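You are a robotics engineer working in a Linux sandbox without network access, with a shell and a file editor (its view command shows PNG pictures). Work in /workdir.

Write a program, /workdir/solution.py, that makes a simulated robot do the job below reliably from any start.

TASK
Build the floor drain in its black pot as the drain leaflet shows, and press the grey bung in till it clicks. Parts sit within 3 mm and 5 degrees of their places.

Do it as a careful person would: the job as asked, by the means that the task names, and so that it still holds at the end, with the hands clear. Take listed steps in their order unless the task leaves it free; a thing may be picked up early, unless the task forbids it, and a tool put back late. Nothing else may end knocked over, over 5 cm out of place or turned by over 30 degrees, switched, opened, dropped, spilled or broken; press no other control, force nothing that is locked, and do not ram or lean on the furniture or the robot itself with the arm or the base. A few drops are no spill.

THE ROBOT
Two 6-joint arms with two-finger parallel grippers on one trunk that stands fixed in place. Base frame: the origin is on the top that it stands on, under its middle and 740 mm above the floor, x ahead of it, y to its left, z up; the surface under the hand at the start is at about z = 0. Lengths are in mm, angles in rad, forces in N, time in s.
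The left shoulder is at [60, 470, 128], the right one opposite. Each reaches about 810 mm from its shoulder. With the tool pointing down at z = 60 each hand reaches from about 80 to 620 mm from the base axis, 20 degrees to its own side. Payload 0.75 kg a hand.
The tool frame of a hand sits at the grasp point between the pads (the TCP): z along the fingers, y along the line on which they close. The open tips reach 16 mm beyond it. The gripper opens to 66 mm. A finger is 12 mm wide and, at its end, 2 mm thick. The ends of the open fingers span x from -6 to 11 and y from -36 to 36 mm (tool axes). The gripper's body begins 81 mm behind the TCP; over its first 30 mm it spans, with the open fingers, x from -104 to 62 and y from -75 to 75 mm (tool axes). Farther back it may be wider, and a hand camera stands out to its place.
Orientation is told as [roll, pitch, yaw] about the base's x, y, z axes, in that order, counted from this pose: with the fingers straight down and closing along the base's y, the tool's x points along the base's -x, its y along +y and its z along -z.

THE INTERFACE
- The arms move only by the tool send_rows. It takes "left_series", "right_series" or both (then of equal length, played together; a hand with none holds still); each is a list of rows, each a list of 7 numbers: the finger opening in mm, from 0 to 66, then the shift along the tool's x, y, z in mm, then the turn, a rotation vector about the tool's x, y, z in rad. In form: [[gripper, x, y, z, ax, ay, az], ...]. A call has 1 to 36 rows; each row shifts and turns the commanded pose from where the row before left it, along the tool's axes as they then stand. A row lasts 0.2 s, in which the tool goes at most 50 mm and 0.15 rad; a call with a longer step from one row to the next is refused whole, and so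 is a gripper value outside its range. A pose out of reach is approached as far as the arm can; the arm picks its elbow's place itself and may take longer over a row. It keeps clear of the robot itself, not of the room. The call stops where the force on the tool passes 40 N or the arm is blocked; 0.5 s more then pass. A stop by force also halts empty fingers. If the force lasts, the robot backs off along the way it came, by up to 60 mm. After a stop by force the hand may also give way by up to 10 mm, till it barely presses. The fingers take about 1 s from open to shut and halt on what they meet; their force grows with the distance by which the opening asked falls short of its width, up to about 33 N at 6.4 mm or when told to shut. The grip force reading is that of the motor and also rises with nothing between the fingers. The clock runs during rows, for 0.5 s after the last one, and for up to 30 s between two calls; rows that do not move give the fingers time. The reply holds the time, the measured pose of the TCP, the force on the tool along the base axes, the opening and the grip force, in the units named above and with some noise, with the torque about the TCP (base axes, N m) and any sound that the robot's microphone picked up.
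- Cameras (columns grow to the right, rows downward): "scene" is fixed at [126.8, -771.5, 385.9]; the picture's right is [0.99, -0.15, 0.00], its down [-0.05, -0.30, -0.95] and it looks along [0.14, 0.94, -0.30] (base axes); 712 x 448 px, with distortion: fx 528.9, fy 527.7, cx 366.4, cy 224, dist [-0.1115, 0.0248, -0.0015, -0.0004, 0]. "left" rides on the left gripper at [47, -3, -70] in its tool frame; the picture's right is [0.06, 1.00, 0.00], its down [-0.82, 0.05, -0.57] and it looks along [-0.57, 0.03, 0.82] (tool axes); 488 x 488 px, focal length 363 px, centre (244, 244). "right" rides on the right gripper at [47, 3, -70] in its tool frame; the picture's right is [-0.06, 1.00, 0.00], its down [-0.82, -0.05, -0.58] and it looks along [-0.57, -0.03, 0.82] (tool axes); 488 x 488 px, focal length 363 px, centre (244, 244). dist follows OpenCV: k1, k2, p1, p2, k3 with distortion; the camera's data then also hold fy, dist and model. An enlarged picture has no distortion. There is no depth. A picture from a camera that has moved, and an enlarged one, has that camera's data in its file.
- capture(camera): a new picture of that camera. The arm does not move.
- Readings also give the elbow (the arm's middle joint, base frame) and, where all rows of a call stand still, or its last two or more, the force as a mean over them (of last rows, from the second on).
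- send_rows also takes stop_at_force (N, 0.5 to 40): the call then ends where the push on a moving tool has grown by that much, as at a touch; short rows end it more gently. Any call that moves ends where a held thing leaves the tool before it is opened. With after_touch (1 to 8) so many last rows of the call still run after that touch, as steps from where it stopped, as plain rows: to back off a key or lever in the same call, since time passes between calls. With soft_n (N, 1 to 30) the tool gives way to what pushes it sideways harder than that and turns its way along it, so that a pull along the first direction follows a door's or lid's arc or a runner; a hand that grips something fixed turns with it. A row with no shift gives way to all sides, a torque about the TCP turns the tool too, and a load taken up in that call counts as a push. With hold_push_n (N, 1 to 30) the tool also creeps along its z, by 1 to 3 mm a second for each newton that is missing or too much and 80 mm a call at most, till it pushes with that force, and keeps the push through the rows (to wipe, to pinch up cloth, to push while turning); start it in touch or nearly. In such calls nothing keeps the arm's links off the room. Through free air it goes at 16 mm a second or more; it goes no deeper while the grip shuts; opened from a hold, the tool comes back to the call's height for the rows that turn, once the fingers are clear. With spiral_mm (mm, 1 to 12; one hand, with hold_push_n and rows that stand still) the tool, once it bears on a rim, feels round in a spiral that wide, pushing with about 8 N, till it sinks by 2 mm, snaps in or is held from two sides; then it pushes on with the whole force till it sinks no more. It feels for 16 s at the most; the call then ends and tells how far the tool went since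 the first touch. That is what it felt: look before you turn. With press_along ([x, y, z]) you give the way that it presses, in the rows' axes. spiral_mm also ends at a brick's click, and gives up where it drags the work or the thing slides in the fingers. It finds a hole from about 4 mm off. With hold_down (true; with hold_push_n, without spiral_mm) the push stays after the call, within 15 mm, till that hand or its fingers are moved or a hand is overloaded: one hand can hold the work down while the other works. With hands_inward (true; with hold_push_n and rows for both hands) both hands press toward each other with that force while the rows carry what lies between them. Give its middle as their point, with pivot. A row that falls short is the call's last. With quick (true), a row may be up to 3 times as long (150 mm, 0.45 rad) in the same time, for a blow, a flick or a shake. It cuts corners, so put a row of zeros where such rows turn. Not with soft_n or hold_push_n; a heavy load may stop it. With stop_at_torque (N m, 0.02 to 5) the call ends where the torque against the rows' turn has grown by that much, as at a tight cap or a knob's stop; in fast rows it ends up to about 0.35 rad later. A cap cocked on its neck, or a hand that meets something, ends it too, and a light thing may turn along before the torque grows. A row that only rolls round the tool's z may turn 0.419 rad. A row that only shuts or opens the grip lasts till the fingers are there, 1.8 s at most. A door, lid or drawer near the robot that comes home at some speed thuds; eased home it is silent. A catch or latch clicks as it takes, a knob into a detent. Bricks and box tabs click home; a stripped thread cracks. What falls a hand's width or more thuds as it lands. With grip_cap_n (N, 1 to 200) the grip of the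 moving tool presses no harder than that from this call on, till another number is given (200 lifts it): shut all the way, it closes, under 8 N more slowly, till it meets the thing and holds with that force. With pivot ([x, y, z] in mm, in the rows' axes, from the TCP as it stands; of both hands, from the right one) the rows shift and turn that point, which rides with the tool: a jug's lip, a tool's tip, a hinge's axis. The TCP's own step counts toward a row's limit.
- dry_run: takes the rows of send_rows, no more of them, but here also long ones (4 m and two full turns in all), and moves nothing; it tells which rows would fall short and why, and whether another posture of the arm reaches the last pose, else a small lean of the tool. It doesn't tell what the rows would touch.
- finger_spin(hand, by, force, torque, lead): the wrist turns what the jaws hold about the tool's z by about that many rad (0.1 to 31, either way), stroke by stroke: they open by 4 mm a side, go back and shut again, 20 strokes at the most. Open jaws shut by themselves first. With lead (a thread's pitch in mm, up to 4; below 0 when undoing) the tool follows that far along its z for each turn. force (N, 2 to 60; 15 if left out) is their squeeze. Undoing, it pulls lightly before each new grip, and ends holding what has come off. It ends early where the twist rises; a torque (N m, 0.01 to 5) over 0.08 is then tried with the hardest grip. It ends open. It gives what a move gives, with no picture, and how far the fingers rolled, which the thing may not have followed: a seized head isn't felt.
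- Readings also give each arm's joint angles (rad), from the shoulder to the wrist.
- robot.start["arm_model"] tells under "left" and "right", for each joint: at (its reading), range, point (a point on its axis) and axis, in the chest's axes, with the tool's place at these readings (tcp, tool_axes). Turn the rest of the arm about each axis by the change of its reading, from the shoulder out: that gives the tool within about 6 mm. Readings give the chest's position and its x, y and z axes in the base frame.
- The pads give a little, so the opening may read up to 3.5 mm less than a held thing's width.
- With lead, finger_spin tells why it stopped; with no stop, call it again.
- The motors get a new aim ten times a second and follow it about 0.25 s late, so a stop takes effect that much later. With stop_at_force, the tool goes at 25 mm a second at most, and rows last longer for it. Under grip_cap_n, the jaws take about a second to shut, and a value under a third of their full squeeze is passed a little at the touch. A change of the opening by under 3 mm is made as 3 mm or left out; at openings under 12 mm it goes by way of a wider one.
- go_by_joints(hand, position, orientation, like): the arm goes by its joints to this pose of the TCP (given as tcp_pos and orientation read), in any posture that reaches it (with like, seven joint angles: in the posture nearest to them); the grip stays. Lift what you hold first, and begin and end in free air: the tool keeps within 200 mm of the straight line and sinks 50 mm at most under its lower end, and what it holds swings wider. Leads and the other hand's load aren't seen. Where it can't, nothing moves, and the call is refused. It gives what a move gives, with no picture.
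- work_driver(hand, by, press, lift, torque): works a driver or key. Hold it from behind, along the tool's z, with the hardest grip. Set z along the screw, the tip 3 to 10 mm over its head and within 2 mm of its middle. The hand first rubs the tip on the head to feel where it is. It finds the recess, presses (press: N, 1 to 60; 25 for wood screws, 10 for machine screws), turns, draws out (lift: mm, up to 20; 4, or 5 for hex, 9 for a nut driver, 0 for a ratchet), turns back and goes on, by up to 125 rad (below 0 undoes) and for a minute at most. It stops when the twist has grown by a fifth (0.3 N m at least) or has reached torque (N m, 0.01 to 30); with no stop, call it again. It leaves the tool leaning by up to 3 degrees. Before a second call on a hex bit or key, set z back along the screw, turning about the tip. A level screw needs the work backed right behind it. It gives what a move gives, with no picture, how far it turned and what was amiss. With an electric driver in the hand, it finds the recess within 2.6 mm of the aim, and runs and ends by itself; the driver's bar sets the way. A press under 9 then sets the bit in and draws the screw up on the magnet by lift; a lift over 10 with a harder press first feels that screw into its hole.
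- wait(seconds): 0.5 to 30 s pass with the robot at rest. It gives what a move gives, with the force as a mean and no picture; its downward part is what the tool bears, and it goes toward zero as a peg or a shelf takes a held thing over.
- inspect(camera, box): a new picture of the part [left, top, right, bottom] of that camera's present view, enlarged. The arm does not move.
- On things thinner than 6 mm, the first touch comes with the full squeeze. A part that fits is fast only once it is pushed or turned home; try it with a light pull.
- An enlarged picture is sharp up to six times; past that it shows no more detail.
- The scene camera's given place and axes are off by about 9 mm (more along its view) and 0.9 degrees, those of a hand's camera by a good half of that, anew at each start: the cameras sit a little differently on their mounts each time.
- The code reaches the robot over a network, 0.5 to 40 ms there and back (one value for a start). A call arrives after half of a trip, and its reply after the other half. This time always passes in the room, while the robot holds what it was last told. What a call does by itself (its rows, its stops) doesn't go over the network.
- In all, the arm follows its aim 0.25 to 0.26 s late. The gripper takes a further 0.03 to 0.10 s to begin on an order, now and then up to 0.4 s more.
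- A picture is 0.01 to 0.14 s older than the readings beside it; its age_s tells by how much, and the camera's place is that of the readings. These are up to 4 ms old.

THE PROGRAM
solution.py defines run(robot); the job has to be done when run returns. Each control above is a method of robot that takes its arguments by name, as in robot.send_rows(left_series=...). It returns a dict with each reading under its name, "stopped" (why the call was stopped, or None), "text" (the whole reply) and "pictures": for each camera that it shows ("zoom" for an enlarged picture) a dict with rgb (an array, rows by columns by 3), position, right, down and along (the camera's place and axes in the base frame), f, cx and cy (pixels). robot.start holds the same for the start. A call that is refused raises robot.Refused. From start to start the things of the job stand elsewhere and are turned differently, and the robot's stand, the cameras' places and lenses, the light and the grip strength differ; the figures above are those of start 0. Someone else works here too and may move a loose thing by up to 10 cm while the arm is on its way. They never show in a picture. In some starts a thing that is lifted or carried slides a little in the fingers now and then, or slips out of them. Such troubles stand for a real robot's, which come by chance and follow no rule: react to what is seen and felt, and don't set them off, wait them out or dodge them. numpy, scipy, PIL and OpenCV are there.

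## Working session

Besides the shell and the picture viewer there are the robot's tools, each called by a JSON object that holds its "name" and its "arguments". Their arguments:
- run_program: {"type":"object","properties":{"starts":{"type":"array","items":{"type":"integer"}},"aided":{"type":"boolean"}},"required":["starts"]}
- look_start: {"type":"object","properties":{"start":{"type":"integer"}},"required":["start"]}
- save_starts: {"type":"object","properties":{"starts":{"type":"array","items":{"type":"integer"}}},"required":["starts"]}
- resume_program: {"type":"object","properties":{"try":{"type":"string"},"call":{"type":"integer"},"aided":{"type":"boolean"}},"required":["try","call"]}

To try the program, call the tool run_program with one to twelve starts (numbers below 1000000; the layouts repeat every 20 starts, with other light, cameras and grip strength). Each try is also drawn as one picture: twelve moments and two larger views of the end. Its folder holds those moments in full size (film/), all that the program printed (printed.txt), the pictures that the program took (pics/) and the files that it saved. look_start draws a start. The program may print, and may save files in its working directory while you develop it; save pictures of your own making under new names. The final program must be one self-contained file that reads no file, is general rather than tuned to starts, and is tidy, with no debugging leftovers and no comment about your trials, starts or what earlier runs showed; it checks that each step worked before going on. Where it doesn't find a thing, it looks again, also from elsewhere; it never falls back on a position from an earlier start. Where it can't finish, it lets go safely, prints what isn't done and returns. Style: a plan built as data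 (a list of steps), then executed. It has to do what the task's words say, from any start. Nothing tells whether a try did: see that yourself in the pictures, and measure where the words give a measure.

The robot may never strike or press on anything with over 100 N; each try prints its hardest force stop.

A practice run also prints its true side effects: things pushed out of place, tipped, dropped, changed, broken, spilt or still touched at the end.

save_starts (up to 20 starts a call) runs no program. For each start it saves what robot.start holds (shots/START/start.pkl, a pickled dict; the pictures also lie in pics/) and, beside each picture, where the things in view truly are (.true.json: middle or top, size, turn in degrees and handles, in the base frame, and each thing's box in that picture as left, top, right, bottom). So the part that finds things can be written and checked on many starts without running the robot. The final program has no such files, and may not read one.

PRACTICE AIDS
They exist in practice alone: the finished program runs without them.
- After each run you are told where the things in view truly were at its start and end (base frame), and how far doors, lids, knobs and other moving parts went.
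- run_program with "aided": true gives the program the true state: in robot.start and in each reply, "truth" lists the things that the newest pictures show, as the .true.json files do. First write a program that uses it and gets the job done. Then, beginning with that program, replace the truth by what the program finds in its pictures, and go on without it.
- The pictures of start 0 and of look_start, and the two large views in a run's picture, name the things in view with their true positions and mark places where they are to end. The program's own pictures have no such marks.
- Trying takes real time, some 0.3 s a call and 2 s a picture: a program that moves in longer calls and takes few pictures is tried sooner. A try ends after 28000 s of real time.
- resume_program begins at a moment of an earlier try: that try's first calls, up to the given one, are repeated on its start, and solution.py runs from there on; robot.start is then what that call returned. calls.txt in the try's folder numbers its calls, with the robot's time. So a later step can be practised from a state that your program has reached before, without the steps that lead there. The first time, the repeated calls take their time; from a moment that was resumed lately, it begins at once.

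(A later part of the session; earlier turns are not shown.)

```bash
cd /workdir; cut -c1-260 runs/010*/dev.txt | grep -v sight_pot
```

```text
[2 6s]   text left joints allow a turn about the tool's z of: [2.967, -2.967] {"left joints allow a turn about the tool's z of": [2.967, -2.967]}
[4 11s]   text right joints allow a turn about the tool's z of: [2.967, -2.967] {"right joints allow a turn about the tool's z of": [2.967, -2.967]}
[5 16s]   text right joints allow a turn about the tool's z of: [2.967, -2.967] {"right joints allow a turn about the tool's z of": [2.967, -2.967]}
[7 20s]   text right joints allow a turn about the tool's z of: [2.967, -2.967] {"right joints allow a turn about the tool's z of": [2.967, -2.967]}
[9 24s]   text right joints allow a turn about the tool's z of: [2.269, -3.665] {"right joints allow a turn about the tool's z of": [2.269, -3.665]}
[11 28s]   text right joints allow a turn about the tool's z of: [1.92, -4.014] {"right joints allow a turn about the tool's z of": [1.92, -4.014]}
[13 31s]   text right joints allow a turn about the tool's z of: [2.443, -3.491] {"right joints allow a turn about the tool's z of": [2.443, -3.491]}
[15 36s]   text right joints allow a turn about the tool's z of: [2.967, -2.967] {"right joints allow a turn about the tool's z of": [2.967, -2.967]}
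[17 40s]   text right joints allow a turn about the tool's z of: [3.491, -2.443] {"right joints allow a turn about the tool's z of": [3.491, -2.443]}
[19 43s]   text right joints allow a turn about the tool's z of: [4.014, -1.92] {"right joints allow a turn about the tool's z of": [4.014, -1.92]}
[21 48s]   text right joints allow a turn about the tool's z of: [2.967, -2.967] {"right joints allow a turn about the tool's z of": [2.967, -2.967]}
[22 53s]   text left joints allow a turn about the tool's z of: [2.967, -2.967] {"left joints allow a turn about the tool's z of": [2.967, -2.967]}
[24 57s]   text left joints allow a turn about the tool's z of: [2.967, -2.967] {"left joints allow a turn about the tool's z of": [2.967, -2.967]}
[26 61s]   text left joints allow a turn about the tool's z of: [2.443, -3.491] {"left joints allow a turn about the tool's z of": [2.443, -3.491]}
[28 64s]   text left joints allow a turn about the tool's z of: [2.094, -3.84] {"left joints allow a turn about the tool's z of": [2.094, -3.84]}
[30 68s]   text left joints allow a turn about the tool's z of: [2.618, -3.316] {"left joints allow a turn about the tool's z of": [2.618, -3.316]}
[32 73s]   text left joints allow a turn about the tool's z of: [3.142, -2.967] {"left joints allow a turn about the tool's z of": [3.142, -2.967]}
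[34 77s]   text left joints allow a turn about the tool's z of: [3.665, -2.269] {"left joints allow a turn about the tool's z of": [3.665, -2.269]}
[36 81s]   text left joints allow a turn about the tool's z of: [4.014, -1.92] {"left joints allow a turn about the tool's z of": [4.014, -1.92]}
[38 86s]   text left joints allow a turn about the tool's z of: [3.142, -2.793] {"left joints allow a turn about the tool's z of": [3.142, -2.793]}
[40 96s]   text left joints allow a turn about the tool's z of: [3.665, -2.269] {"left joints allow a turn about the tool's z of": [3.665, -2.269]}
[41 96s]   see confirm grate 0.68 n893 at [ 421.1 -147.2   17.8] tilt 0.4 moved [ 1.2 -0.3 -0.7  0.1 -0.2  0.2] TRUE c[415.0, -145.0, 26.0] foot18.0 yaw-90.0 tilt0
[42 99s]   text left joints allow a turn about the tool's z of: [3.665, -2.269] {"left joints allow a turn about the tool's z of": [3.665, -2.269]}
[43 99s]   see confirm tube 0.76 n519 at [ 261.2 -136.1   10.4] tilt 0.3 moved [ 0.8  0.1 -0.1  0.   0.1 -0. ] TRUE c[255.0, -135.0, 40.0] foot10.0 yaw-90.0 tilt0
[44 104s]   text left joints allow a turn about the tool's z of: [3.665, -2.443] {"left joints allow a turn about the tool's z of": [3.665, -2.443]}
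[45 104s]   see confirm cup 0.93 n246 at [311.3 186.    8.8] tilt 0.5 moved [-0.8  0.1 -0.8 -0.3 -0.2 -0. ] TRUE c[303.0, 187.0, 33.0] foot10.0 yaw-16.0 tilt0
[46 110s]   text left joints allow a turn about the tool's z of: [3.665, -2.269] {"left joints allow a turn about the tool's z of": [3.665, -2.269]}
[47 110s]   see confirm basket 0.90 n246 at [ 253.3 -264.9    7.7] tilt 0.5 moved [ 3.4  1.5  1.5 -0.1 -0.1 -0. ] TRUE c[245.0, -260.0, 19.0] foot10.0 yaw-90.0 tilt0
[48 117s]   text left joints allow a turn about the tool's z of: [3.142, -2.793] {"left joints allow a turn about the tool's z of": [3.142, -2.793]}
[50 124s]   text left joints allow a turn about the tool's z of: [3.665, -2.269] {"left joints allow a turn about the tool's z of": [3.665, -2.269]}
[51 124s]   see confirm collar 0.72 n538 at [202.7 254.6   9.1] tilt 0.5 moved [-0.5  0.  -0.2  0.1  0.1 -0. ] TRUE c[194.0, 256.0, 18.0] foot10.0 yaw12.0 tilt0
[52 129s]   text left joints allow a turn about the tool's z of: [3.142, -2.793] {"left joints allow a turn about the tool's z of": [3.142, -2.793]}
[54 134s]   text left joints allow a turn about the tool's z of: [3.665, -2.443] {"left joints allow a turn about the tool's z of": [3.665, -2.443]}
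[55 134s]   see confirm frame 0.77 n639 at [427.4 198.8   9.7] tilt 0.3 moved [-0.7  1.   1.4  1.   0.3  0. ] TRUE c[420.0, 200.0, 28.0] foot10.0 yaw-90.0 tilt0
[56 139s]   text left joints allow a turn about the tool's z of: [3.142, -2.793] {"left joints allow a turn about the tool's z of": [3.142, -2.793]}
[58 143s]   text left joints allow a turn about the tool's z of: [3.142, -2.967] {"left joints allow a turn about the tool's z of": [3.142, -2.967]}
[59 148s]   text right joints allow a turn about the tool's z of: [2.967, -2.967] {"right joints allow a turn about the tool's z of": [2.967, -2.967]}
[61 152s]   text right joints allow a turn about the tool's z of: [3.491, -2.618] {"right joints allow a turn about the tool's z of": [3.491, -2.618]}
[62 152s]   see confirm bung 0.67 n292 at [ 322.2 -262.1    0.3] tilt 0.6 moved [-0.3  7.1 -2.5  0.4 -1.   0. ] TRUE c[317.0, -263.0, 25.0] foot10.0 yaw27.0 tilt0
[62 152s] STEP cup left lean 0.00
[63 156s]   text right joints allow a turn about the tool's z of: [2.967, -2.967] {"right joints allow a turn about the tool's z of": [2.967, -2.967]}
[64 158s]   text left joints allow a turn about the tool's z of: [2.793, -3.142] {"left joints allow a turn about the tool's z of": [2.793, -3.142]}
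[65 158s]   see pick cup 0.89 n246 at [311.2 185.3   9.9] tilt 0.4 moved [-0.  -0.7  1.1 -0.2  0.1  0. ] TRUE c[303.0, 187.0, 33.0] foot10.0 yaw-16.0 tilt0
[66 161s]   text left joints allow a turn about the tool's z of: [2.967, -3.142] {"left joints allow a turn about the tool's z of": [2.967, -3.142]}
[67 162s]   text left joints allow a turn about the tool's z of: [2.967, -3.142] {"left joints allow a turn about the tool's z of": [2.967, -3.142]}
[68 162s]   see pick cup 0.82 n249 at [310.8 185.4  10.3] tilt 0.1 moved [-0.4  0.1  0.3  0.1  0.4  0. ] TRUE c[303.0, 187.0, 33.0] foot10.0 yaw-16.0 tilt0
[69 164s]   text left joints allow a turn about the tool's z of: [2.967, -3.142] {"left joints allow a turn about the tool's z of": [2.967, -3.142]}
[69 164s]   fingers (58,) 58.0 0.2 [-0.2  0.3 -1. ]
[70 165s]   text left joints allow a turn about the tool's z of: [2.967, -3.142] {"left joints allow a turn about the tool's z of": [2.967, -3.142]}
[71 166s]   text left joints allow a turn about the tool's z of: [2.967, -3.142] {"left joints allow a turn about the tool's z of": [2.967, -3.142]}
[71 166s]   settle True 2 [-0.2  0.6 -0.7 -0.   0.  -0.2]
[72 168s]   text left joints allow a turn about the tool's z of: [2.967, -3.142] {"left joints allow a turn about the tool's z of": [2.967, -3.142]}
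[72 168s]   move left [312.7 182.4  59.3] None [ 0.2 -0.3  0.2 -0.   0.1  0.2] F [0.5, -0.8, 2.4] bias [-1.   1.8 -1.1  1.   1.5 -0.4]
[72 168s]   settle True 0 [-0.2  0.4 -0.2  0.  -0.1 -0.2]
[73 170s]   text left joints allow a turn about the tool's z of: [2.967, -3.142] {"left joints allow a turn about the tool's z of": [2.967, -3.142]}
[73 170s]   fingers (0, 18) 47.1 15.5 [-0.3  0.2 -0.9]
[74 173s]   text left joints allow a turn about the tool's z of: [2.967, -3.142] {"left joints allow a turn about the tool's z of": [2.967, -3.142]}
[75 173s]   see look_in_hand cup 0.80 n215 at [309.8 186.   52.6] tilt 0.4 moved [-0.1  0.2 -2.9  0.2 -0.3  0. ] TRUE c[302.0, 188.0, 75.0] foot52.0 yaw-16.0 tilt0
[76 175s]   text left joints allow a turn about the tool's z of: [2.967, -3.142] {"left joints allow a turn about the tool's z of": [2.967, -3.142]}
[77 179s]   text left joints allow a turn about the tool's z of: [3.142, -2.793] {"left joints allow a turn about the tool's z of": [3.142, -2.793]}
[78 181s]   text left joints allow a turn about the tool's z of: [3.142, -2.793] {"left joints allow a turn about the tool's z of": [3.142, -2.793]}
[79 181s]   see look_in_hand cup 0.77 n215 at [316.5  -3.1  31.8] tilt 0.1 moved [-0.1  0.1  0.2  0.   0.   0. ] TRUE c[310.0, -1.0, 54.0] foot31.0 yaw-16.0 tilt0
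[79 181s]   see place pot 0.61 n341 at [316.7  -1.7  10.5] tilt 0.3 moved [-0.1  0.4  0.7  0.2  0.2 -0. ] TRUE c[329.0, 0.0, 40.0] foot10.0 yaw-90.0 tilt0
[80 182s]   text left joints allow a turn about the tool's z of: [3.142, -2.793] {"left joints allow a turn about the tool's z of": [3.142, -2.793]}
[81 183s]   text left joints allow a turn about the tool's z of: [3.142, -2.793] {"left joints allow a turn about the tool's z of": [3.142, -2.793]}
[82 184s]   text left joints allow a turn about the tool's z of: [3.142, -2.793] {"left joints allow a turn about the tool's z of": [3.142, -2.793]}
[83 186s]   text left joints allow a turn about the tool's z of: [3.142, -2.793] {"left joints allow a turn about the tool's z of": [3.142, -2.793]}
[84 187s]   text left joints allow a turn about the tool's z of: [3.142, -2.793] {"left joints allow a turn about the tool's z of": [3.142, -2.793]}
[85 188s]   text left joints allow a turn about the tool's z of: [3.142, -2.793] {"left joints allow a turn about the tool's z of": [3.142, -2.793]}
[86 189s]   text left joints allow a turn about the tool's z of: [3.142, -2.793] {"left joints allow a turn about the tool's z of": [3.142, -2.793]}
[87 190s]   text left joints allow a turn about the tool's z of: [3.142, -2.793] {"left joints allow a turn about the tool's z of": [3.142, -2.793]}
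[88 191s]   text left joints allow a turn about the tool's z of: [3.142, -2.793] {"left joints allow a turn about the tool's z of": [3.142, -2.793]}
[89 192s]   text left joints allow a turn about the tool's z of: [3.142, -2.793] {"left joints allow a turn about the tool's z of": [3.142, -2.793]}
[90 193s]   text left joints allow a turn about the tool's z of: [3.142, -2.793] {"left joints allow a turn about the tool's z of": [3.142, -2.793]}
[91 194s]   text left joints allow a turn about the tool's z of: [3.142, -2.793] {"left joints allow a turn about the tool's z of": [3.142, -2.793]}
[92 195s]   text left joints allow a turn about the tool's z of: [3.142, -2.793] {"left joints allow a turn about the tool's z of": [3.142, -2.793]}
[92 195s]   settle True 13 [ 0.3  0.   0.6  0.1 -0.  -0.1]
[93 195s]   see look_in_hand cup 0.76 n216 at [316.1  -2.1  20.8] tilt 0.3 moved [ 0.1 -0.2 -0.2 -0.2 -0.1  0. ] TRUE c[309.0, 0.0, 43.0] foot20.0 yaw-21.0 tilt0
[93 195s]   before [-0.3 -0.2  5.1 -0.3 -0.1  0.1]
[94 212s]   text left joints allow a turn about the tool's z of: [3.142, -2.793] | the left tool went since the first touch: [1.7, -2.8, -1.9] {"left joints allow a turn about the tool's z of": [3.142, -2.793], 'the left tool went since the first touch': [1.7,
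[94 212s]   after [ 1.4 -2.  -2.   0.   0.   2.1] [0.2, 1.2, 2.4]
[95 214s]   text left joints allow a turn about the tool's z of: [3.142, -2.793] {"left joints allow a turn about the tool's z of": [3.142, -2.793]}
[95 214s]   fingers (58,) 57.5 0.1 [-1.3  1.2 -0.2]
[96 216s]   text left joints allow a turn about the tool's z of: [3.142, -2.793] {"left joints allow a turn about the tool's z of": [3.142, -2.793]}
[96 216s]   move left [318.9  -5.6 105.9] None [ -2.9   2.2 -11.5   1.5   1.    0.3] F [-1.7, 2.8, -3.0] bias [-0.7  0.4 -3.5  0.4  0.8  1.4]
[97 218s]   text left joints allow a turn about the tool's z of: [3.142, -2.793] {"left joints allow a turn about the tool's z of": [3.142, -2.793]}
[97 218s]   fingers (66.0,) 65.5 0.1 [ 0.1 -0.6  0.9]
[98 219s]   text left joints allow a turn about the tool's z of: [3.142, -2.793] {"left joints allow a turn about the tool's z of": [3.142, -2.793]}
[100 222s]   text left joints allow a turn about the tool's z of: [3.142, -2.967] {"left joints allow a turn about the tool's z of": [3.142, -2.967]}
[101 222s]   see check cup 0.78 n245 at [316.8  -2.8  15.3] tilt 0.4 moved [ 0.1 -1.1 -0.1 -0.3 -0.3 -0. ] TRUE c[310.0, -1.0, 38.0] foot15.0 yaw-23.0 tilt0
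[101 222s] STEP collar left lean 0.00
[102 228s]   text left joints allow a turn about the tool's z of: [2.967, -2.967] {"left joints allow a turn about the tool's z of": [2.967, -2.967]}
[103 228s]   see pick collar 0.87 n537 at [202.5 254.8   9.4] tilt 0.3 moved [-0.2  0.2  0.3  0.2  0.1 -0. ] TRUE c[194.0, 256.0, 18.0] foot10.0 yaw12.0 tilt0
[104 231s]   text left joints allow a turn about the tool's z of: [2.793, -3.142] {"left joints allow a turn about the tool's z of": [2.793, -3.142]}
[105 233s]   text left joints allow a turn about the tool's z of: [2.793, -3.142] {"left joints allow a turn about the tool's z of": [2.793, -3.142]}
[106 233s]   see pick collar 0.75 n210 at [202.4 254.6   8.8] tilt 0.7 moved [-0.2 -0.2 -0.6 -0.3 -0.4 -0. ] TRUE c[194.0, 256.0, 18.0] foot10.0 yaw12.0 tilt0
[107 235s]   text left joints allow a turn about the tool's z of: [2.793, -3.142] {"left joints allow a turn about the tool's z of": [2.793, -3.142]}
[107 235s]   fingers (18,) 18.0 0.1 [-0.3  0.1 -0.8]
[108 236s]   text left joints allow a turn about the tool's z of: [2.793, -3.142] {"left joints allow a turn about the tool's z of": [2.793, -3.142]}
[109 237s]   text left joints allow a turn about the tool's z of: [2.793, -3.142] {"left joints allow a turn about the tool's z of": [2.793, -3.142]}
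[109 237s]   settle True 2 [-0.1  0.1 -0.7  0.1  0.2 -0.1]
[110 239s]   text left joints allow a turn about the tool's z of: [2.793, -3.142] {"left joints allow a turn about the tool's z of": [2.793, -3.142]}
[110 239s]   move left [248.6 277.5  34.3] None [ 0.6 -0.6 -0.1 -0.1 -0.2  0.1] F [1.7, 0.1, 3.2] bias [-0.   1.2 -0.   0.7 -0.1  0.6]
[110 239s]   settle True 0 [-0.6  0.6  0.1  0.1  0.2 -0.1]
[111 240s]   text left joints allow a turn about the tool's z of: [2.793, -3.142] {"left joints allow a turn about the tool's z of": [2.793, -3.142]}
[111 240s]   fingers (0, 200) 3.1 33.2 [-0.6  0.2 -1.3]
[112 243s]   text left joints allow a turn about the tool's z of: [2.793, -3.142] | stopped in row 6 (left hand): the held thing left the tool; the commanded pose is now the measured one {"left joints allow a turn about the tool's z of": [2.793, -3.142]}
[112 243s]   move left [248.5 277.1  78. ] stopped in row 6 (left hand): the held t [ -0.1   0.7 -16.6   0.3   0.1  -0. ] F [0.2, 0.1, 0.7] bias [-0.   1.2 -0.   0.7 -0.1  0.6]
< truncated lines 110-259 >
...a turn about the tool's z of": [3.142, -2.793]}
[222 458s]   text right joints allow a turn about the tool's z of: [3.142, -2.793] {"right joints allow a turn about the tool's z of": [3.142, -2.793]}
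[222 458s]   fingers (66.0,) 66.0 0.0 [-0.1  0.1 -0. ]
[224 461s]   text right joints allow a turn about the tool's z of: [2.967, -2.967] {"right joints allow a turn about the tool's z of": [2.967, -2.967]}
[225 461s]   see check basket 0.81 n196 at [317.8  -7.5  65.8] tilt 0.1 moved [-0.7  0.6 -1.  -0.1  0.   0. ] TRUE c[311.0, -5.0, 76.0] foot67.0 yaw-56.0 tilt0
[225 461s] STEP grate right lean 0.00
[226 465s]   text right joints allow a turn about the tool's z of: [2.094, -3.84] {"right joints allow a turn about the tool's z of": [2.094, -3.84]}
[227 465s]   see pick grate 0.80 n885 at [ 419.2 -148.7   18.1] tilt 0.2 moved [-1.8 -1.5  0.2 -0.4  0.1 -0.5] TRUE c[415.0, -145.0, 26.0] foot18.0 yaw-90.0 tilt0
[228 467s]   text right joints allow a turn about the tool's z of: [2.269, -3.665] {"right joints allow a turn about the tool's z of": [2.269, -3.665]}
[229 469s]   text right joints allow a turn about the tool's z of: [2.269, -3.665] {"right joints allow a turn about the tool's z of": [2.269, -3.665]}
[230 469s]   see pick grate 0.83 n718 at [ 419.4 -148.7   18.2] tilt 0.1 moved [ 0.1 -0.   0.1 -0.  -0.1  0. ] TRUE c[415.0, -145.0, 26.0] foot18.0 yaw-90.0 tilt0
[231 471s]   text right joints allow a turn about the tool's z of: [2.269, -3.665] {"right joints allow a turn about the tool's z of": [2.269, -3.665]}
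[231 471s]   fingers (62,) 62.0 0.2 [-0.6 -0.1 -0.6]
[232 472s]   text right joints allow a turn about the tool's z of: [2.269, -3.665] {"right joints allow a turn about the tool's z of": [2.269, -3.665]}
[233 473s]   text right joints allow a turn about the tool's z of: [2.269, -3.665] {"right joints allow a turn about the tool's z of": [2.269, -3.665]}
[233 473s]   settle True 2 [ 0.2 -0.2 -0.2 -0.1  0.1 -0. ]
[234 475s]   text right joints allow a turn about the tool's z of: [2.269, -3.665] {"right joints allow a turn about the tool's z of": [2.269, -3.665]}
[234 475s]   move right [ 422.7 -148.8   40.7] None [ 1.4  1.4  0.1  0.  -0.2 -0.1] F [1.8, 0.2, 1.9] bias [ 1.  -3.9 -1.4 -0.8  0.7 -0.7]
[235 476s]   text right joints allow a turn about the tool's z of: [2.269, -3.665] {"right joints allow a turn about the tool's z of": [2.269, -3.665]}
[236 477s]   text right joints allow a turn about the tool's z of: [2.269, -3.665] {"right joints allow a turn about the tool's z of": [2.269, -3.665]}
[237 478s]   text right joints allow a turn about the tool's z of: [2.269, -3.665] {"right joints allow a turn about the tool's z of": [2.269, -3.665]}
[238 479s]   text right joints allow a turn about the tool's z of: [2.269, -3.665] {"right joints allow a turn about the tool's z of": [2.269, -3.665]}
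[238 479s]   settle True 4 [ 0.1 -0.5 -0.3 -0.   0.   0.1]
[239 480s]   text right joints allow a turn about the tool's z of: [2.269, -3.665] {"right joints allow a turn about the tool's z of": [2.269, -3.665]}
[239 480s]   fingers (0, 200) 47.6 33.1 [ 0.1 -0.2  1. ]
[240 483s]   text right joints allow a turn about the tool's z of: [2.269, -3.665] {"right joints allow a turn about the tool's z of": [2.269, -3.665]}
[241 483s]   see look_in_hand grate 0.78 n578 at [ 418.7 -148.9   60.2] tilt 0.7 moved [ 0.4  0.4  0.7  0.1  0.  -0. ] TRUE c[414.0, -145.0, 68.0] foot59.0 yaw-90.0 tilt1
[242 485s]   text right joints allow a turn about the tool's z of: [2.269, -3.665] {"right joints allow a turn about the tool's z of": [2.269, -3.665]}
[243 491s]   text right joints allow a turn about the tool's z of: [3.491, -2.443] {"right joints allow a turn about the tool's z of": [3.491, -2.443]}
[244 492s]   text right joints allow a turn about the tool's z of: [3.491, -2.443] {"right joints allow a turn about the tool's z of": [3.491, -2.443]}
[245 492s]   see look_in_hand grate 0.82 n578 at [311.   -4.7 102.3] tilt 0.3 moved [ 0.  -0.  -0.  -0.1 -0.  -0. ] TRUE c[304.0, -2.0, 110.0] foot102.0 yaw1.0 tilt0
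[245 492s]   see place frame 0.00 n0 at [307.8  -1.2  61.4] tilt 0.4 moved [-4.7  3.2  6.5  0.  -0.   0. ] TRUE c[310.0, -5.0, 74.0] foot56.0 yaw-92.0 tilt0
[246 493s]   text right joints allow a turn about the tool's z of: [3.491, -2.443] {"right joints allow a turn about the tool's z of": [3.491, -2.443]}
[247 494s]   text right joints allow a turn about the tool's z of: [3.491, -2.443] {"right joints allow a turn about the tool's z of": [3.491, -2.443]}
[248 495s]   text right joints allow a turn about the tool's z of: [3.491, -2.443] {"right joints allow a turn about the tool's z of": [3.491, -2.443]}
[249 496s]   text right joints allow a turn about the tool's z of: [3.491, -2.443] {"right joints allow a turn about the tool's z of": [3.491, -2.443]}
[250 497s]   text right joints allow a turn about the tool's z of: [3.491, -2.443] {"right joints allow a turn about the tool's z of": [3.491, -2.443]}
[251 498s]   text right joints allow a turn about the tool's z of: [3.491, -2.443] {"right joints allow a turn about the tool's z of": [3.491, -2.443]}
[252 499s]   text right joints allow a turn about the tool's z of: [3.491, -2.443] {"right joints allow a turn about the tool's z of": [3.491, -2.443]}
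[253 500s]   text right joints allow a turn about the tool's z of: [3.491, -2.443] {"right joints allow a turn about the tool's z of": [3.491, -2.443]}
[254 501s]   text right joints allow a turn about the tool's z of: [3.491, -2.443] {"right joints allow a turn about the tool's z of": [3.491, -2.443]}
[254 501s]   settle True 9 [ 0.2  0.2  0.9  0.1  0.2 -0.1]
[255 501s]   see look_in_hand grate 0.85 n579 at [311.8  -4.6  93.1] tilt 0.2 moved [-0. -0.  0. -0.  0.  0.] TRUE c[305.0, -2.0, 101.0] foot92.0 yaw1.0 tilt0
[255 501s]   before [-0.2 -0.2  6.3 -0.1 -0.2  0.1]
[256 518s]   text right joints allow a turn about the tool's z of: [3.491, -2.443] | the right tool went since the first touch: [-0.1, 0.4, -4.7] {"right joints allow a turn about the tool's z of": [3.491, -2.443], 'the right tool went since the first touch': 
[256 518s]   after [-1.4  1.   0.3  0.8  2.2  0.4] [0.9, 0.2, 14.6]
[257 521s]   text right joints allow a turn about the tool's z of: [3.491, -2.443] {"right joints allow a turn about the tool's z of": [3.491, -2.443]}
[257 521s]   fingers (62,) 61.6 0.0 [-0.7  0.4 -0. ]
[258 522s]   text right joints allow a turn about the tool's z of: [3.491, -2.443] {"right joints allow a turn about the tool's z of": [3.491, -2.443]}
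[258 522s]   move right [311.3  -0.5 126.9] None [-1.4  0.9 -7.1 -0.1  0.   0.1] F [-5.1, -9.7, -3.1] bias [ 0.4 -8.6 -3.6 -0.8 -1.2  0.1]
[259 524s]   text right joints allow a turn about the tool's z of: [3.491, -2.443] {"right joints allow a turn about the tool's z of": [3.491, -2.443]}
[259 524s]   fingers (66.0,) 65.6 0.0 [-0.1  0.   0. ]
[260 526s]   text right joints allow a turn about the tool's z of: [3.491, -2.443] {"right joints allow a turn about the tool's z of": [3.491, -2.443]}
[260 526s]   move right [309.8   0.4 134.7] None [ -1.    0.5 -10.7  -0.4   0.2   0.1] F [-5.2, -10.0, -2.2] bias [ 0.4 -8.6 -3.6 -0.8 -1.2  0.1]
[262 529s]   text right joints allow a turn about the tool's z of: [2.967, -2.967] {"right joints allow a turn about the tool's z of": [2.967, -2.967]}
[263 529s]   see check grate 0.79 n870 at [311.4  -4.1  89.9] tilt 2.1 moved [-1.1  0.4  3.3 -0.2  2.1  1.2] TRUE c[305.0, -2.0, 98.0] foot88.0 yaw2.0 tilt2
[263 529s] STEP bung right lean 0.00
[264 536s]   text right joints allow a turn about the tool's z of: [2.967, -2.967] {"right joints allow a turn about the tool's z of": [2.967, -2.967]}
[265 537s]   text right joints allow a turn about the tool's z of: [2.967, -2.967] {"right joints allow a turn about the tool's z of": [2.967, -2.967]}
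[266 537s]   see pick bung 0.70 n289 at [ 319.7 -265.1    9.5] tilt 0.7 moved [-2.4 -3.   9.3  0.2  1.3  0. ] TRUE c[317.0, -263.0, 25.0] foot10.0 yaw27.0 tilt0
[267 539s]   text right joints allow a turn about the tool's z of: [2.967, -2.967] {"right joints allow a turn about the tool's z of": [2.967, -2.967]}
[268 540s]   text right joints allow a turn about the tool's z of: [2.967, -2.967] {"right joints allow a turn about the tool's z of": [2.967, -2.967]}
[269 540s]   see pick bung 0.68 n285 at [ 319.7 -265.6   10.9] tilt 0.2 moved [-0.  -0.5  1.4 -0.5 -0.7  0. ] TRUE c[317.0, -263.0, 25.0] foot10.0 yaw27.0 tilt0
[270 543s]   text right joints allow a turn about the tool's z of: [2.967, -2.967] {"right joints allow a turn about the tool's z of": [2.967, -2.967]}
[270 543s]   fingers (32,) 31.6 0.1 [-0.3 -0.2 -0.9]
[271 544s]   text right joints allow a turn about the tool's z of: [2.967, -2.967] {"right joints allow a turn about the tool's z of": [2.967, -2.967]}
[272 544s]   text right joints allow a turn about the tool's z of: [2.967, -2.967] {"right joints allow a turn about the tool's z of": [2.967, -2.967]}
[272 544s]   settle True 2 [ 0.  -0.5 -0.1  0.   0.1  0.1]
[273 547s]   text right joints allow a turn about the tool's z of: [2.967, -2.967] {"right joints allow a turn about the tool's z of": [2.967, -2.967]}
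[273 547s]   move right [ 322.1 -263.4   42.9] None [-0.3  0.2 -0.  -0.1 -0.1 -0.1] F [1.1, 1.6, 3.1] bias [ 2.2 -1.1 -0.9 -0.2  1.3  2.1]
[273 547s]   settle True 0 [ 0.2 -0.2  0.   0.1  0.1  0.1]
[274 548s]   text right joints allow a turn about the tool's z of: [2.967, -2.967] {"right joints allow a turn about the tool's z of": [2.967, -2.967]}
[274 548s]   fingers (0, 200) 14.5 33.2 [-0.2 -0.2 -0.2]
[275 551s]   text right joints allow a turn about the tool's z of: [2.967, -2.967] {"right joints allow a turn about the tool's z of": [2.967, -2.967]}
[276 551s]   see look_in_hand bung 0.62 n173 at [ 318.9 -265.4   56.4] tilt 0.2 moved [-0.1  0.2 -0.2 -0.1  0.1  0. ] TRUE c[316.0, -263.0, 70.0] foot55.0 yaw27.0 tilt0
[277 554s]   text right joints allow a turn about the tool's z of: [2.967, -2.967] {"right joints allow a turn about the tool's z of": [2.967, -2.967]}
[278 559s]   text right joints allow a turn about the tool's z of: [3.142, -2.793] {"right joints allow a turn about the tool's z of": [3.142, -2.793]}
[279 560s]   text right joints allow a turn about the tool's z of: [3.142, -2.793] {"right joints allow a turn about the tool's z of": [3.142, -2.793]}
[280 560s]   see look_in_hand bung 0.61 n176 at [311.7  -3.  119.9] tilt 0.3 moved [ 0.  -0.  -0.  -0.1 -0.3 -0. ] TRUE c[305.0, -1.0, 134.0] foot119.0 yaw58.0 tilt0
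[280 560s]   see place grate 0.83 n424 at [311.4  -4.1  90.2] tilt 2.1 moved [ 0.  -0.   0.3  0.1 -0.   0. ] TRUE c[305.0, -2.0, 98.0] foot88.0 yaw2.0 tilt2
[281 562s]   text right joints allow a turn about the tool's z of: [3.142, -2.793] {"right joints allow a turn about the tool's z of": [3.142, -2.793]}
[282 563s]   text right joints allow a turn about the tool's z of: [3.142, -2.793] {"right joints allow a turn about the tool's z of": [3.142, -2.793]}
[283 564s]   text right joints allow a turn about the tool's z of: [3.142, -2.793] {"right joints allow a turn about the tool's z of": [3.142, -2.793]}
[284 565s]   text right joints allow a turn about the tool's z of: [3.142, -2.793] {"right joints allow a turn about the tool's z of": [3.142, -2.793]}
[285 566s]   text right joints allow a turn about the tool's z of: [3.142, -2.793] {"right joints allow a turn about the tool's z of": [3.142, -2.793]}
[286 567s]   text right joints allow a turn about the tool's z of: [3.142, -2.793] {"right joints allow a turn about the tool's z of": [3.142, -2.793]}
[287 568s]   text right joints allow a turn about the tool's z of: [3.142, -2.793] {"right joints allow a turn about the tool's z of": [3.142, -2.793]}
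[288 569s]   text right joints allow a turn about the tool's z of: [3.142, -2.793] {"right joints allow a turn about the tool's z of": [3.142, -2.793]}
[289 570s]   text right joints allow a turn about the tool's z of: [3.142, -2.793] {"right joints allow a turn about the tool's z of": [3.142, -2.793]}
[290 570s]   text right joints allow a turn about the tool's z of: [3.142, -2.793] {"right joints allow a turn about the tool's z of": [3.142, -2.793]}
[291 571s]   text right joints allow a turn about the tool's z of: [3.142, -2.793] {"right joints allow a turn about the tool's z of": [3.142, -2.793]}
[292 572s]   text right joints allow a turn about the tool's z of: [3.142, -2.793] {"right joints allow a turn about the tool's z of": [3.142, -2.793]}
[293 573s]   text right joints allow a turn about the tool's z of: [3.142, -2.793] {"right joints allow a turn about the tool's z of": [3.142, -2.793]}
[294 574s]   text right joints allow a turn about the tool's z of: [3.142, -2.793] {"right joints allow a turn about the tool's z of": [3.142, -2.793]}
[294 574s]   settle False 14 [ 0.2  1.  -1.   0.3 -0.2  0. ]
[295 574s]   see look_in_hand bung 0.63 n176 at [311.1  -5.1 110.7] tilt 0.0 moved [ 0.1  0.1  0.1  0.2 -0.2  0. ] TRUE c[305.0, -3.0, 125.0] foot110.0 yaw58.0 tilt0
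[295 574s]   before [-0.1 -0.9 14.1 -0.1 -0.  -0. ]
[296 592s]   text right joints allow a turn about the tool's z of: [3.142, -2.793] | the right tool went since the first touch: [-0.6, -0.4, -4.4] {"right joints allow a turn about the tool's z of": [3.142, -2.793], 'the right tool went since the first touch':
[296 592s]   after [-0.1  0.6  2.4  2.6 -1.6 -1. ] [7.3, 11.9, 12.6]
[297 595s]   text right joints allow a turn about the tool's z of: [3.142, -2.793] {"right joints allow a turn about the tool's z of": [3.142, -2.793]}
[297 595s]   fingers (32,) 31.5 0.1 [-0.1 -0.1 -0.1]
[298 596s]   text right joints allow a turn about the tool's z of: [3.142, -2.793] {"right joints allow a turn about the tool's z of": [3.142, -2.793]}
[298 596s]   move right [312.   -2.3 142. ] None [-4.8 -3.8 -8.5 -1.4  1.2  0.5] F [-4.5, -8.7, -2.9] bias [ 0.6  1.7 -6.5 -0.   3.1  2.1]
[299 598s]   text right joints allow a turn about the tool's z of: [3.142, -2.793] {"right joints allow a turn about the tool's z of": [3.142, -2.793]}
[299 598s]   fingers (66.0,) 65.5 0.1 [ 0.   0.  -0.3]
[300 600s]   text right joints allow a turn about the tool's z of: [3.142, -2.793] {"right joints allow a turn about the tool's z of": [3.142, -2.793]}
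[300 600s]   move right [307.1  -6.1 158.3] None [ -4.4  -3.  -15.7  -2.3   1.4   0.5] F [-5.7, -10.3, -2.5] bias [ 0.6  1.7 -6.5 -0.   3.1  2.1]
[302 602s]   text right joints allow a turn about the tool's z of: [2.967, -2.967] {"right joints allow a turn about the tool's z of": [2.967, -2.967]}
[303 602s]   see check bung 0.73 n287 at [311.3  -3.9 100. ] tilt 2.8 moved [-0.7  0.2  3.8  2.5 -1.3 -0. ] TRUE c[304.0, -2.0, 114.0] foot98.0 yaw58.0 tilt3
[304 608s]   text right joints allow a turn about the tool's z of: [2.967, -2.967] {"right joints allow a turn about the tool's z of": [2.967, -2.967]}
[304 608s] real 1050 s
```

```bash
cd /workdir && ls && wc -l src/* dev/x_dev.py && cat src/a_geometry.py
```

```text
cal1.pkl
dev
mk.sh
pics
runs
shots
solution.py
src
start0
tab.py
v
  232 src/a_geometry.py
  189 src/b_vision.py
  224 src/c_arm.py
   52 src/d_plan.py
  324 src/e_job.py
   69 dev/x_dev.py
 1090 total
"""Builds the floor drain in its pot, part by part, under the eyes of the hand cameras.

Every part has an edge model. Fitting it to a picture gives the part's pose, and the same
fits calibrate the arm. Lengths are in mm, angles in rad, poses are 4 x 4 matrices.
"""
from dataclasses import dataclass, field

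import cv2
import numpy as np
from scipy.optimize import least_squares
from scipy.spatial.transform import Rotation

# ---------------------------------------------------------------- poses

UP = np.array([0.0, 0.0, 1.0])
DOWN = np.diag([-1.0, 1.0, -1.0])  # the tool's axes at orientation [0, 0, 0]


def pose(position=(0, 0, 0), axes=None):
    out = np.eye(4)
    out[:3, 3] = position
    if axes is not None:
        out[:3, :3] = axes
    return out


def turn(vector):
    return cv2.Rodrigues(np.array(vector, float))[0]


def turn_of(axes):
    return Rotation.from_matrix(axes[:3, :3]).as_rotvec()


def spin(angle):
    return pose(axes=turn(UP * angle))


def inverse(a):
    return pose(-a[:3, :3].T @ a[:3, 3], a[:3, :3].T)


def apply(a, points):
    return points @ a[:3, :3].T + a[:3, 3]


def shifted(a, shift):
    return pose(a[:3, 3] + shift, a[:3, :3])


def nudged(a, twist):
    """The pose shifted, and turned about its own origin, along the outer axes."""
    return pose(a[:3, 3] + twist[:3], turn(twist[3:]) @ a[:3, :3])


def gap(a, b):
    """The twist that nudges a into b."""
    return np.r_[b[:3, 3] - a[:3, 3], turn_of(b[:3, :3] @ a[:3, :3].T)]


def length(vector):
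    return float(np.linalg.norm(vector))


def unit(vector):
    return vector / (np.linalg.norm(vector, axis=-1, keepdims=True) + 1e-12)


def wrap(angle, period=2 * np.pi):
    return (angle + period / 2) % period - period / 2


def heading(a):
    return float(np.arctan2(a[1, 0], a[0, 0]))


def tilt(a):
    return float(np.arccos(np.clip(a[2, 2], -1, 1)))


def upright(a):
    return pose(a[:3, 3], turn(UP * heading(a)))


# ---------------------------------------------------------------- edge models

def ring(radius, z, centre=(0, 0)):
    count = int(np.clip(2.2 * radius + 20, 0, 130)) if radius > 5 else 12
    a = (np.arange(count) + 0.5) * 2 * np.pi / count
    points = np.c_[centre[0] + radius * np.cos(a), centre[1] + radius * np.sin(a), np.full(count, z)]
    return points, np.c_[-np.sin(a), np.cos(a), 0 * a]


def line(a, b, spacing=3.0):
    a, b = np.array(a, float), np.array(b, float)
    count = max(3, int(length(b - a) / spacing))
    share = (np.arange(count)[:, None] + 0.5) / count
    return a + share * (b - a), np.tile(unit(b - a), (count, 1))


def join(curves):
    return np.vstack([c[0] for c in curves]), np.vstack([c[1] for c in curves])


def square(half, z):
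    corners = [(half, half, z), (-half, half, z), (-half, -half, z), (half, -half, z)]
    return join([line(corners[i - 1], corners[i]) for i in range(4)])


@dataclass
class Solid:
    """An upright tube; its bore and its outside are each round or square."""
    bore: float
    outside: float
    bottom: float
    top: float
    square_bore: bool = False
    square_outside: bool = False
    centre: tuple = (0.0, 0.0)

    def hides(self, points, eye, skin=0.35):
        rays = eye - points
        rays[np.abs(rays) < 1e-9] = 1e-9
        flat, start = rays[:, :2], points[:, :2] - self.centre
        a, b = ((z - points[:, 2]) / rays[:, 2] for z in (self.bottom + skin, self.top - skin))
        enter, leave = np.maximum(np.minimum(a, b), 0), np.minimum(np.maximum(a, b), 1)
        reach = self.outside - skin
        if self.square_outside:
            a, b = (-reach - start) / flat, (reach - start) / flat
            enter = np.maximum(enter, np.minimum(a, b).max(1))
            leave = np.minimum(leave, np.maximum(a, b).min(1))
        else:
            aa, bb = (flat * flat).sum(1), (flat * start).sum(1)
            root = np.sqrt(np.maximum(bb * bb - aa * ((start * start).sum(1) - reach ** 2), 0))
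            enter, leave = np.maximum(enter, (-bb - root) / aa), np.minimum(leave, (root - bb) / aa)
        norm = np.inf if self.square_bore else 2
        widest = np.maximum(*(np.linalg.norm(start + t[:, None] * flat, norm, axis=1) for t in (enter, leave)))
        return (leave > enter) & ((widest > self.bore + skin) | (self.bore == 0))


@dataclass
class Shape:
    """A part's edges and solids, with z up from the middle of its foot."""
    curves: list
    solids: list
    barrels: list = field(default_factory=list)  # (start, end, radius): their outlines count as edges
    period: float = 0.0  # the turn about z after which it looks the same; 0 if round

    def __post_init__(self):
        self.points, self.tangents = join(self.curves)
        self.radius = max(s.outside for s in self.solids)
        self.height = max(s.top for s in self.solids)

    def hides(self, points, eye):
        return np.any([s.hides(points, eye) for s in self.solids], axis=0)

    def tipped(self, angle, count):
        """Poses that tip it about its middle, toward `count` sides."""
        middle = pose(UP * self.height / 2)
        return [middle @ pose(axes=turn((angle * np.cos(a), angle * np.sin(a), 0))) @ inverse(middle)
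                for a in np.arange(count) * 2 * np.pi / count]

    def edges_from(self, eye):
        curves = [(self.points, self.tangents)]
        for start, end, radius in self.barrels:
            start, end = np.array(start, float), np.array(end, float)
            axis = unit(end - start)
            out = (eye - start) - axis * (axis @ (eye - start))
            if length(out) > 1.05 * radius:
                cos = radius / length(out)
                for side in (-1, 1):
                    rim = radius * (cos * unit(out) + side * np.sqrt(1 - cos ** 2) * np.cross(axis, unit(out)))
                    curves.append(line(start + rim, end + rim, 2.0))
        points, tangents = join(curves)
        seen = ~self.hides(points, eye)
        return points[seen], tangents[seen]


def barrel(radius, bottom, top):
    return (0, 0, bottom), (0, 0, top), radius


def outlet_end():
    a = np.linspace(-1.2, 1.2, 21)
    return np.c_[92 + 0 * a, 19 * np.sin(a), 25 + 19 * np.cos(a)], np.c_[0 * a, np.cos(a), -np.sin(a)]


CORNERS = [(1, 1), (1, -1), (-1, 1), (-1, -1)]
GRATE_HOLES = [ring(size, 4, (radius * np.cos(a), radius * np.sin(a)))
               for size, radius, count in ((4.2, 33, 16), (4.5, 47, 20))
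               for a in np.arange(count) * 2 * np.pi / count]

SHAPES = {
    "pot": Shape(
        [ring(54, 0), ring(54, 44), ring(49, 44), ring(49, 58), ring(47.5, 60), ring(43.9, 60),
         ring(43.9, 5), ring(28.5, 8), ring(25.7, 8), outlet_end()],
        [Solid(43.9, 54, 0, 44), Solid(43.9, 49, 0, 58), Solid(43.9, 47.5, 0, 60), Solid(0, 54, 0, 5)],
        [barrel(54, 0, 44), ((54, 0, 25), (92, 0, 25), 19)], 2 * np.pi),
    "cup": Shape(
        [ring(24, 0), ring(24, 45), ring(21.4, 45), ring(21.4, 3.3)],
        [Solid(21.4, 24, 0, 45), Solid(0, 24, 0, 3.3)], [barrel(24, 0, 45)]),
    "collar": Shape(
        [ring(53.5, 0), ring(53.5, 16), ring(50.9, 16), ring(49.4, 14.5), ring(49.4, 1.5)],
        [Solid(49.4, 53.5, 1.5, 14.5), Solid(50.9, 53.5, 0, 16)], [barrel(53.5, 0, 16)]),
    "frame": Shape(
        [square(62, 14.4), square(62, 36), square(59.1, 36), square(59.1, 18.4), ring(35.9, 18.4),
         ring(35.9, 14.4), ring(57.5, 0)]
        + [line((47.3 * a, 47.3 * b, 31.8), end) for a, b in CORNERS
           for end in ((47.3 * a, 59 * b, 31.8), (59 * a, 47.3 * b, 31.8))],
        [Solid(59.1, 62, 14.4, 36, True, True), Solid(35.9, 62, 14.4, 18.4, False, True), Solid(54, 57.5, 0, 15)]
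        + [Solid(0, 6, 18, 31.8, True, True, (53.3 * a, 53.3 * b)) for a, b in CORNERS], [], np.pi / 2),
    "tube": Shape(
        [ring(17, 0), ring(42, 46), ring(42, 49), ring(27.5, 49), ring(27.5, 59), ring(25, 59), ring(24, 57.9),
         ring(24, 39), ring(14, 39)],
        [Solid(14, 17, 0, 39), Solid(24, 42, 46, 49), Solid(24, 27.5, 39, 57.9), Solid(25, 27.5, 39, 59),
         Solid(24, 35, 40, 47), Solid(14, 27.5, 36, 39)], [barrel(17, 0, 36)]),
    "basket": Shape(
        [ring(23.5, 0.8), ring(23.5, 14), ring(21, 14), ring(21, 3), ring(4.5, 17), ring(4.5, 3)],
        [Solid(21, 23.5, 0, 14), Solid(0, 23.5, 0, 3), Solid(0, 4.5, 0, 17)],
        [barrel(23.5, 1, 14), barrel(4.5, 3, 17)]),
    "grate": Shape(
        [square(58.5, 0), square(58.5, 4), ring(24, 4), ring(24, 16), ring(20.4, 16), ring(19.4, 15),
         ring(19.4, 0)] + GRATE_HOLES,
        [Solid(19.4, 58.5, 0, 4, False, True), Solid(19.4, 24, 0, 15), Solid(20.4, 24, 0, 16)], [], np.pi / 2),
    "bung": Shape(
        [ring(19, 2), ring(23.8, 10), ring(23.8, 12), ring(22.8, 13), ring(8, 13), ring(8, 28.5), ring(6.5, 30)],
        [Solid(0, 19, 0, 10), Solid(0, 23.8, 10, 12), Solid(0, 22.8, 10, 13), Solid(0, 8, 0, 28.5),
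         Solid(0, 6.5, 0, 30)],
        [barrel(8, 13, 28.5)]),
}

POT_OUTLET = Shape([outlet_end()], SHAPES["pot"].solids, SHAPES["pot"].barrels[1:])
```

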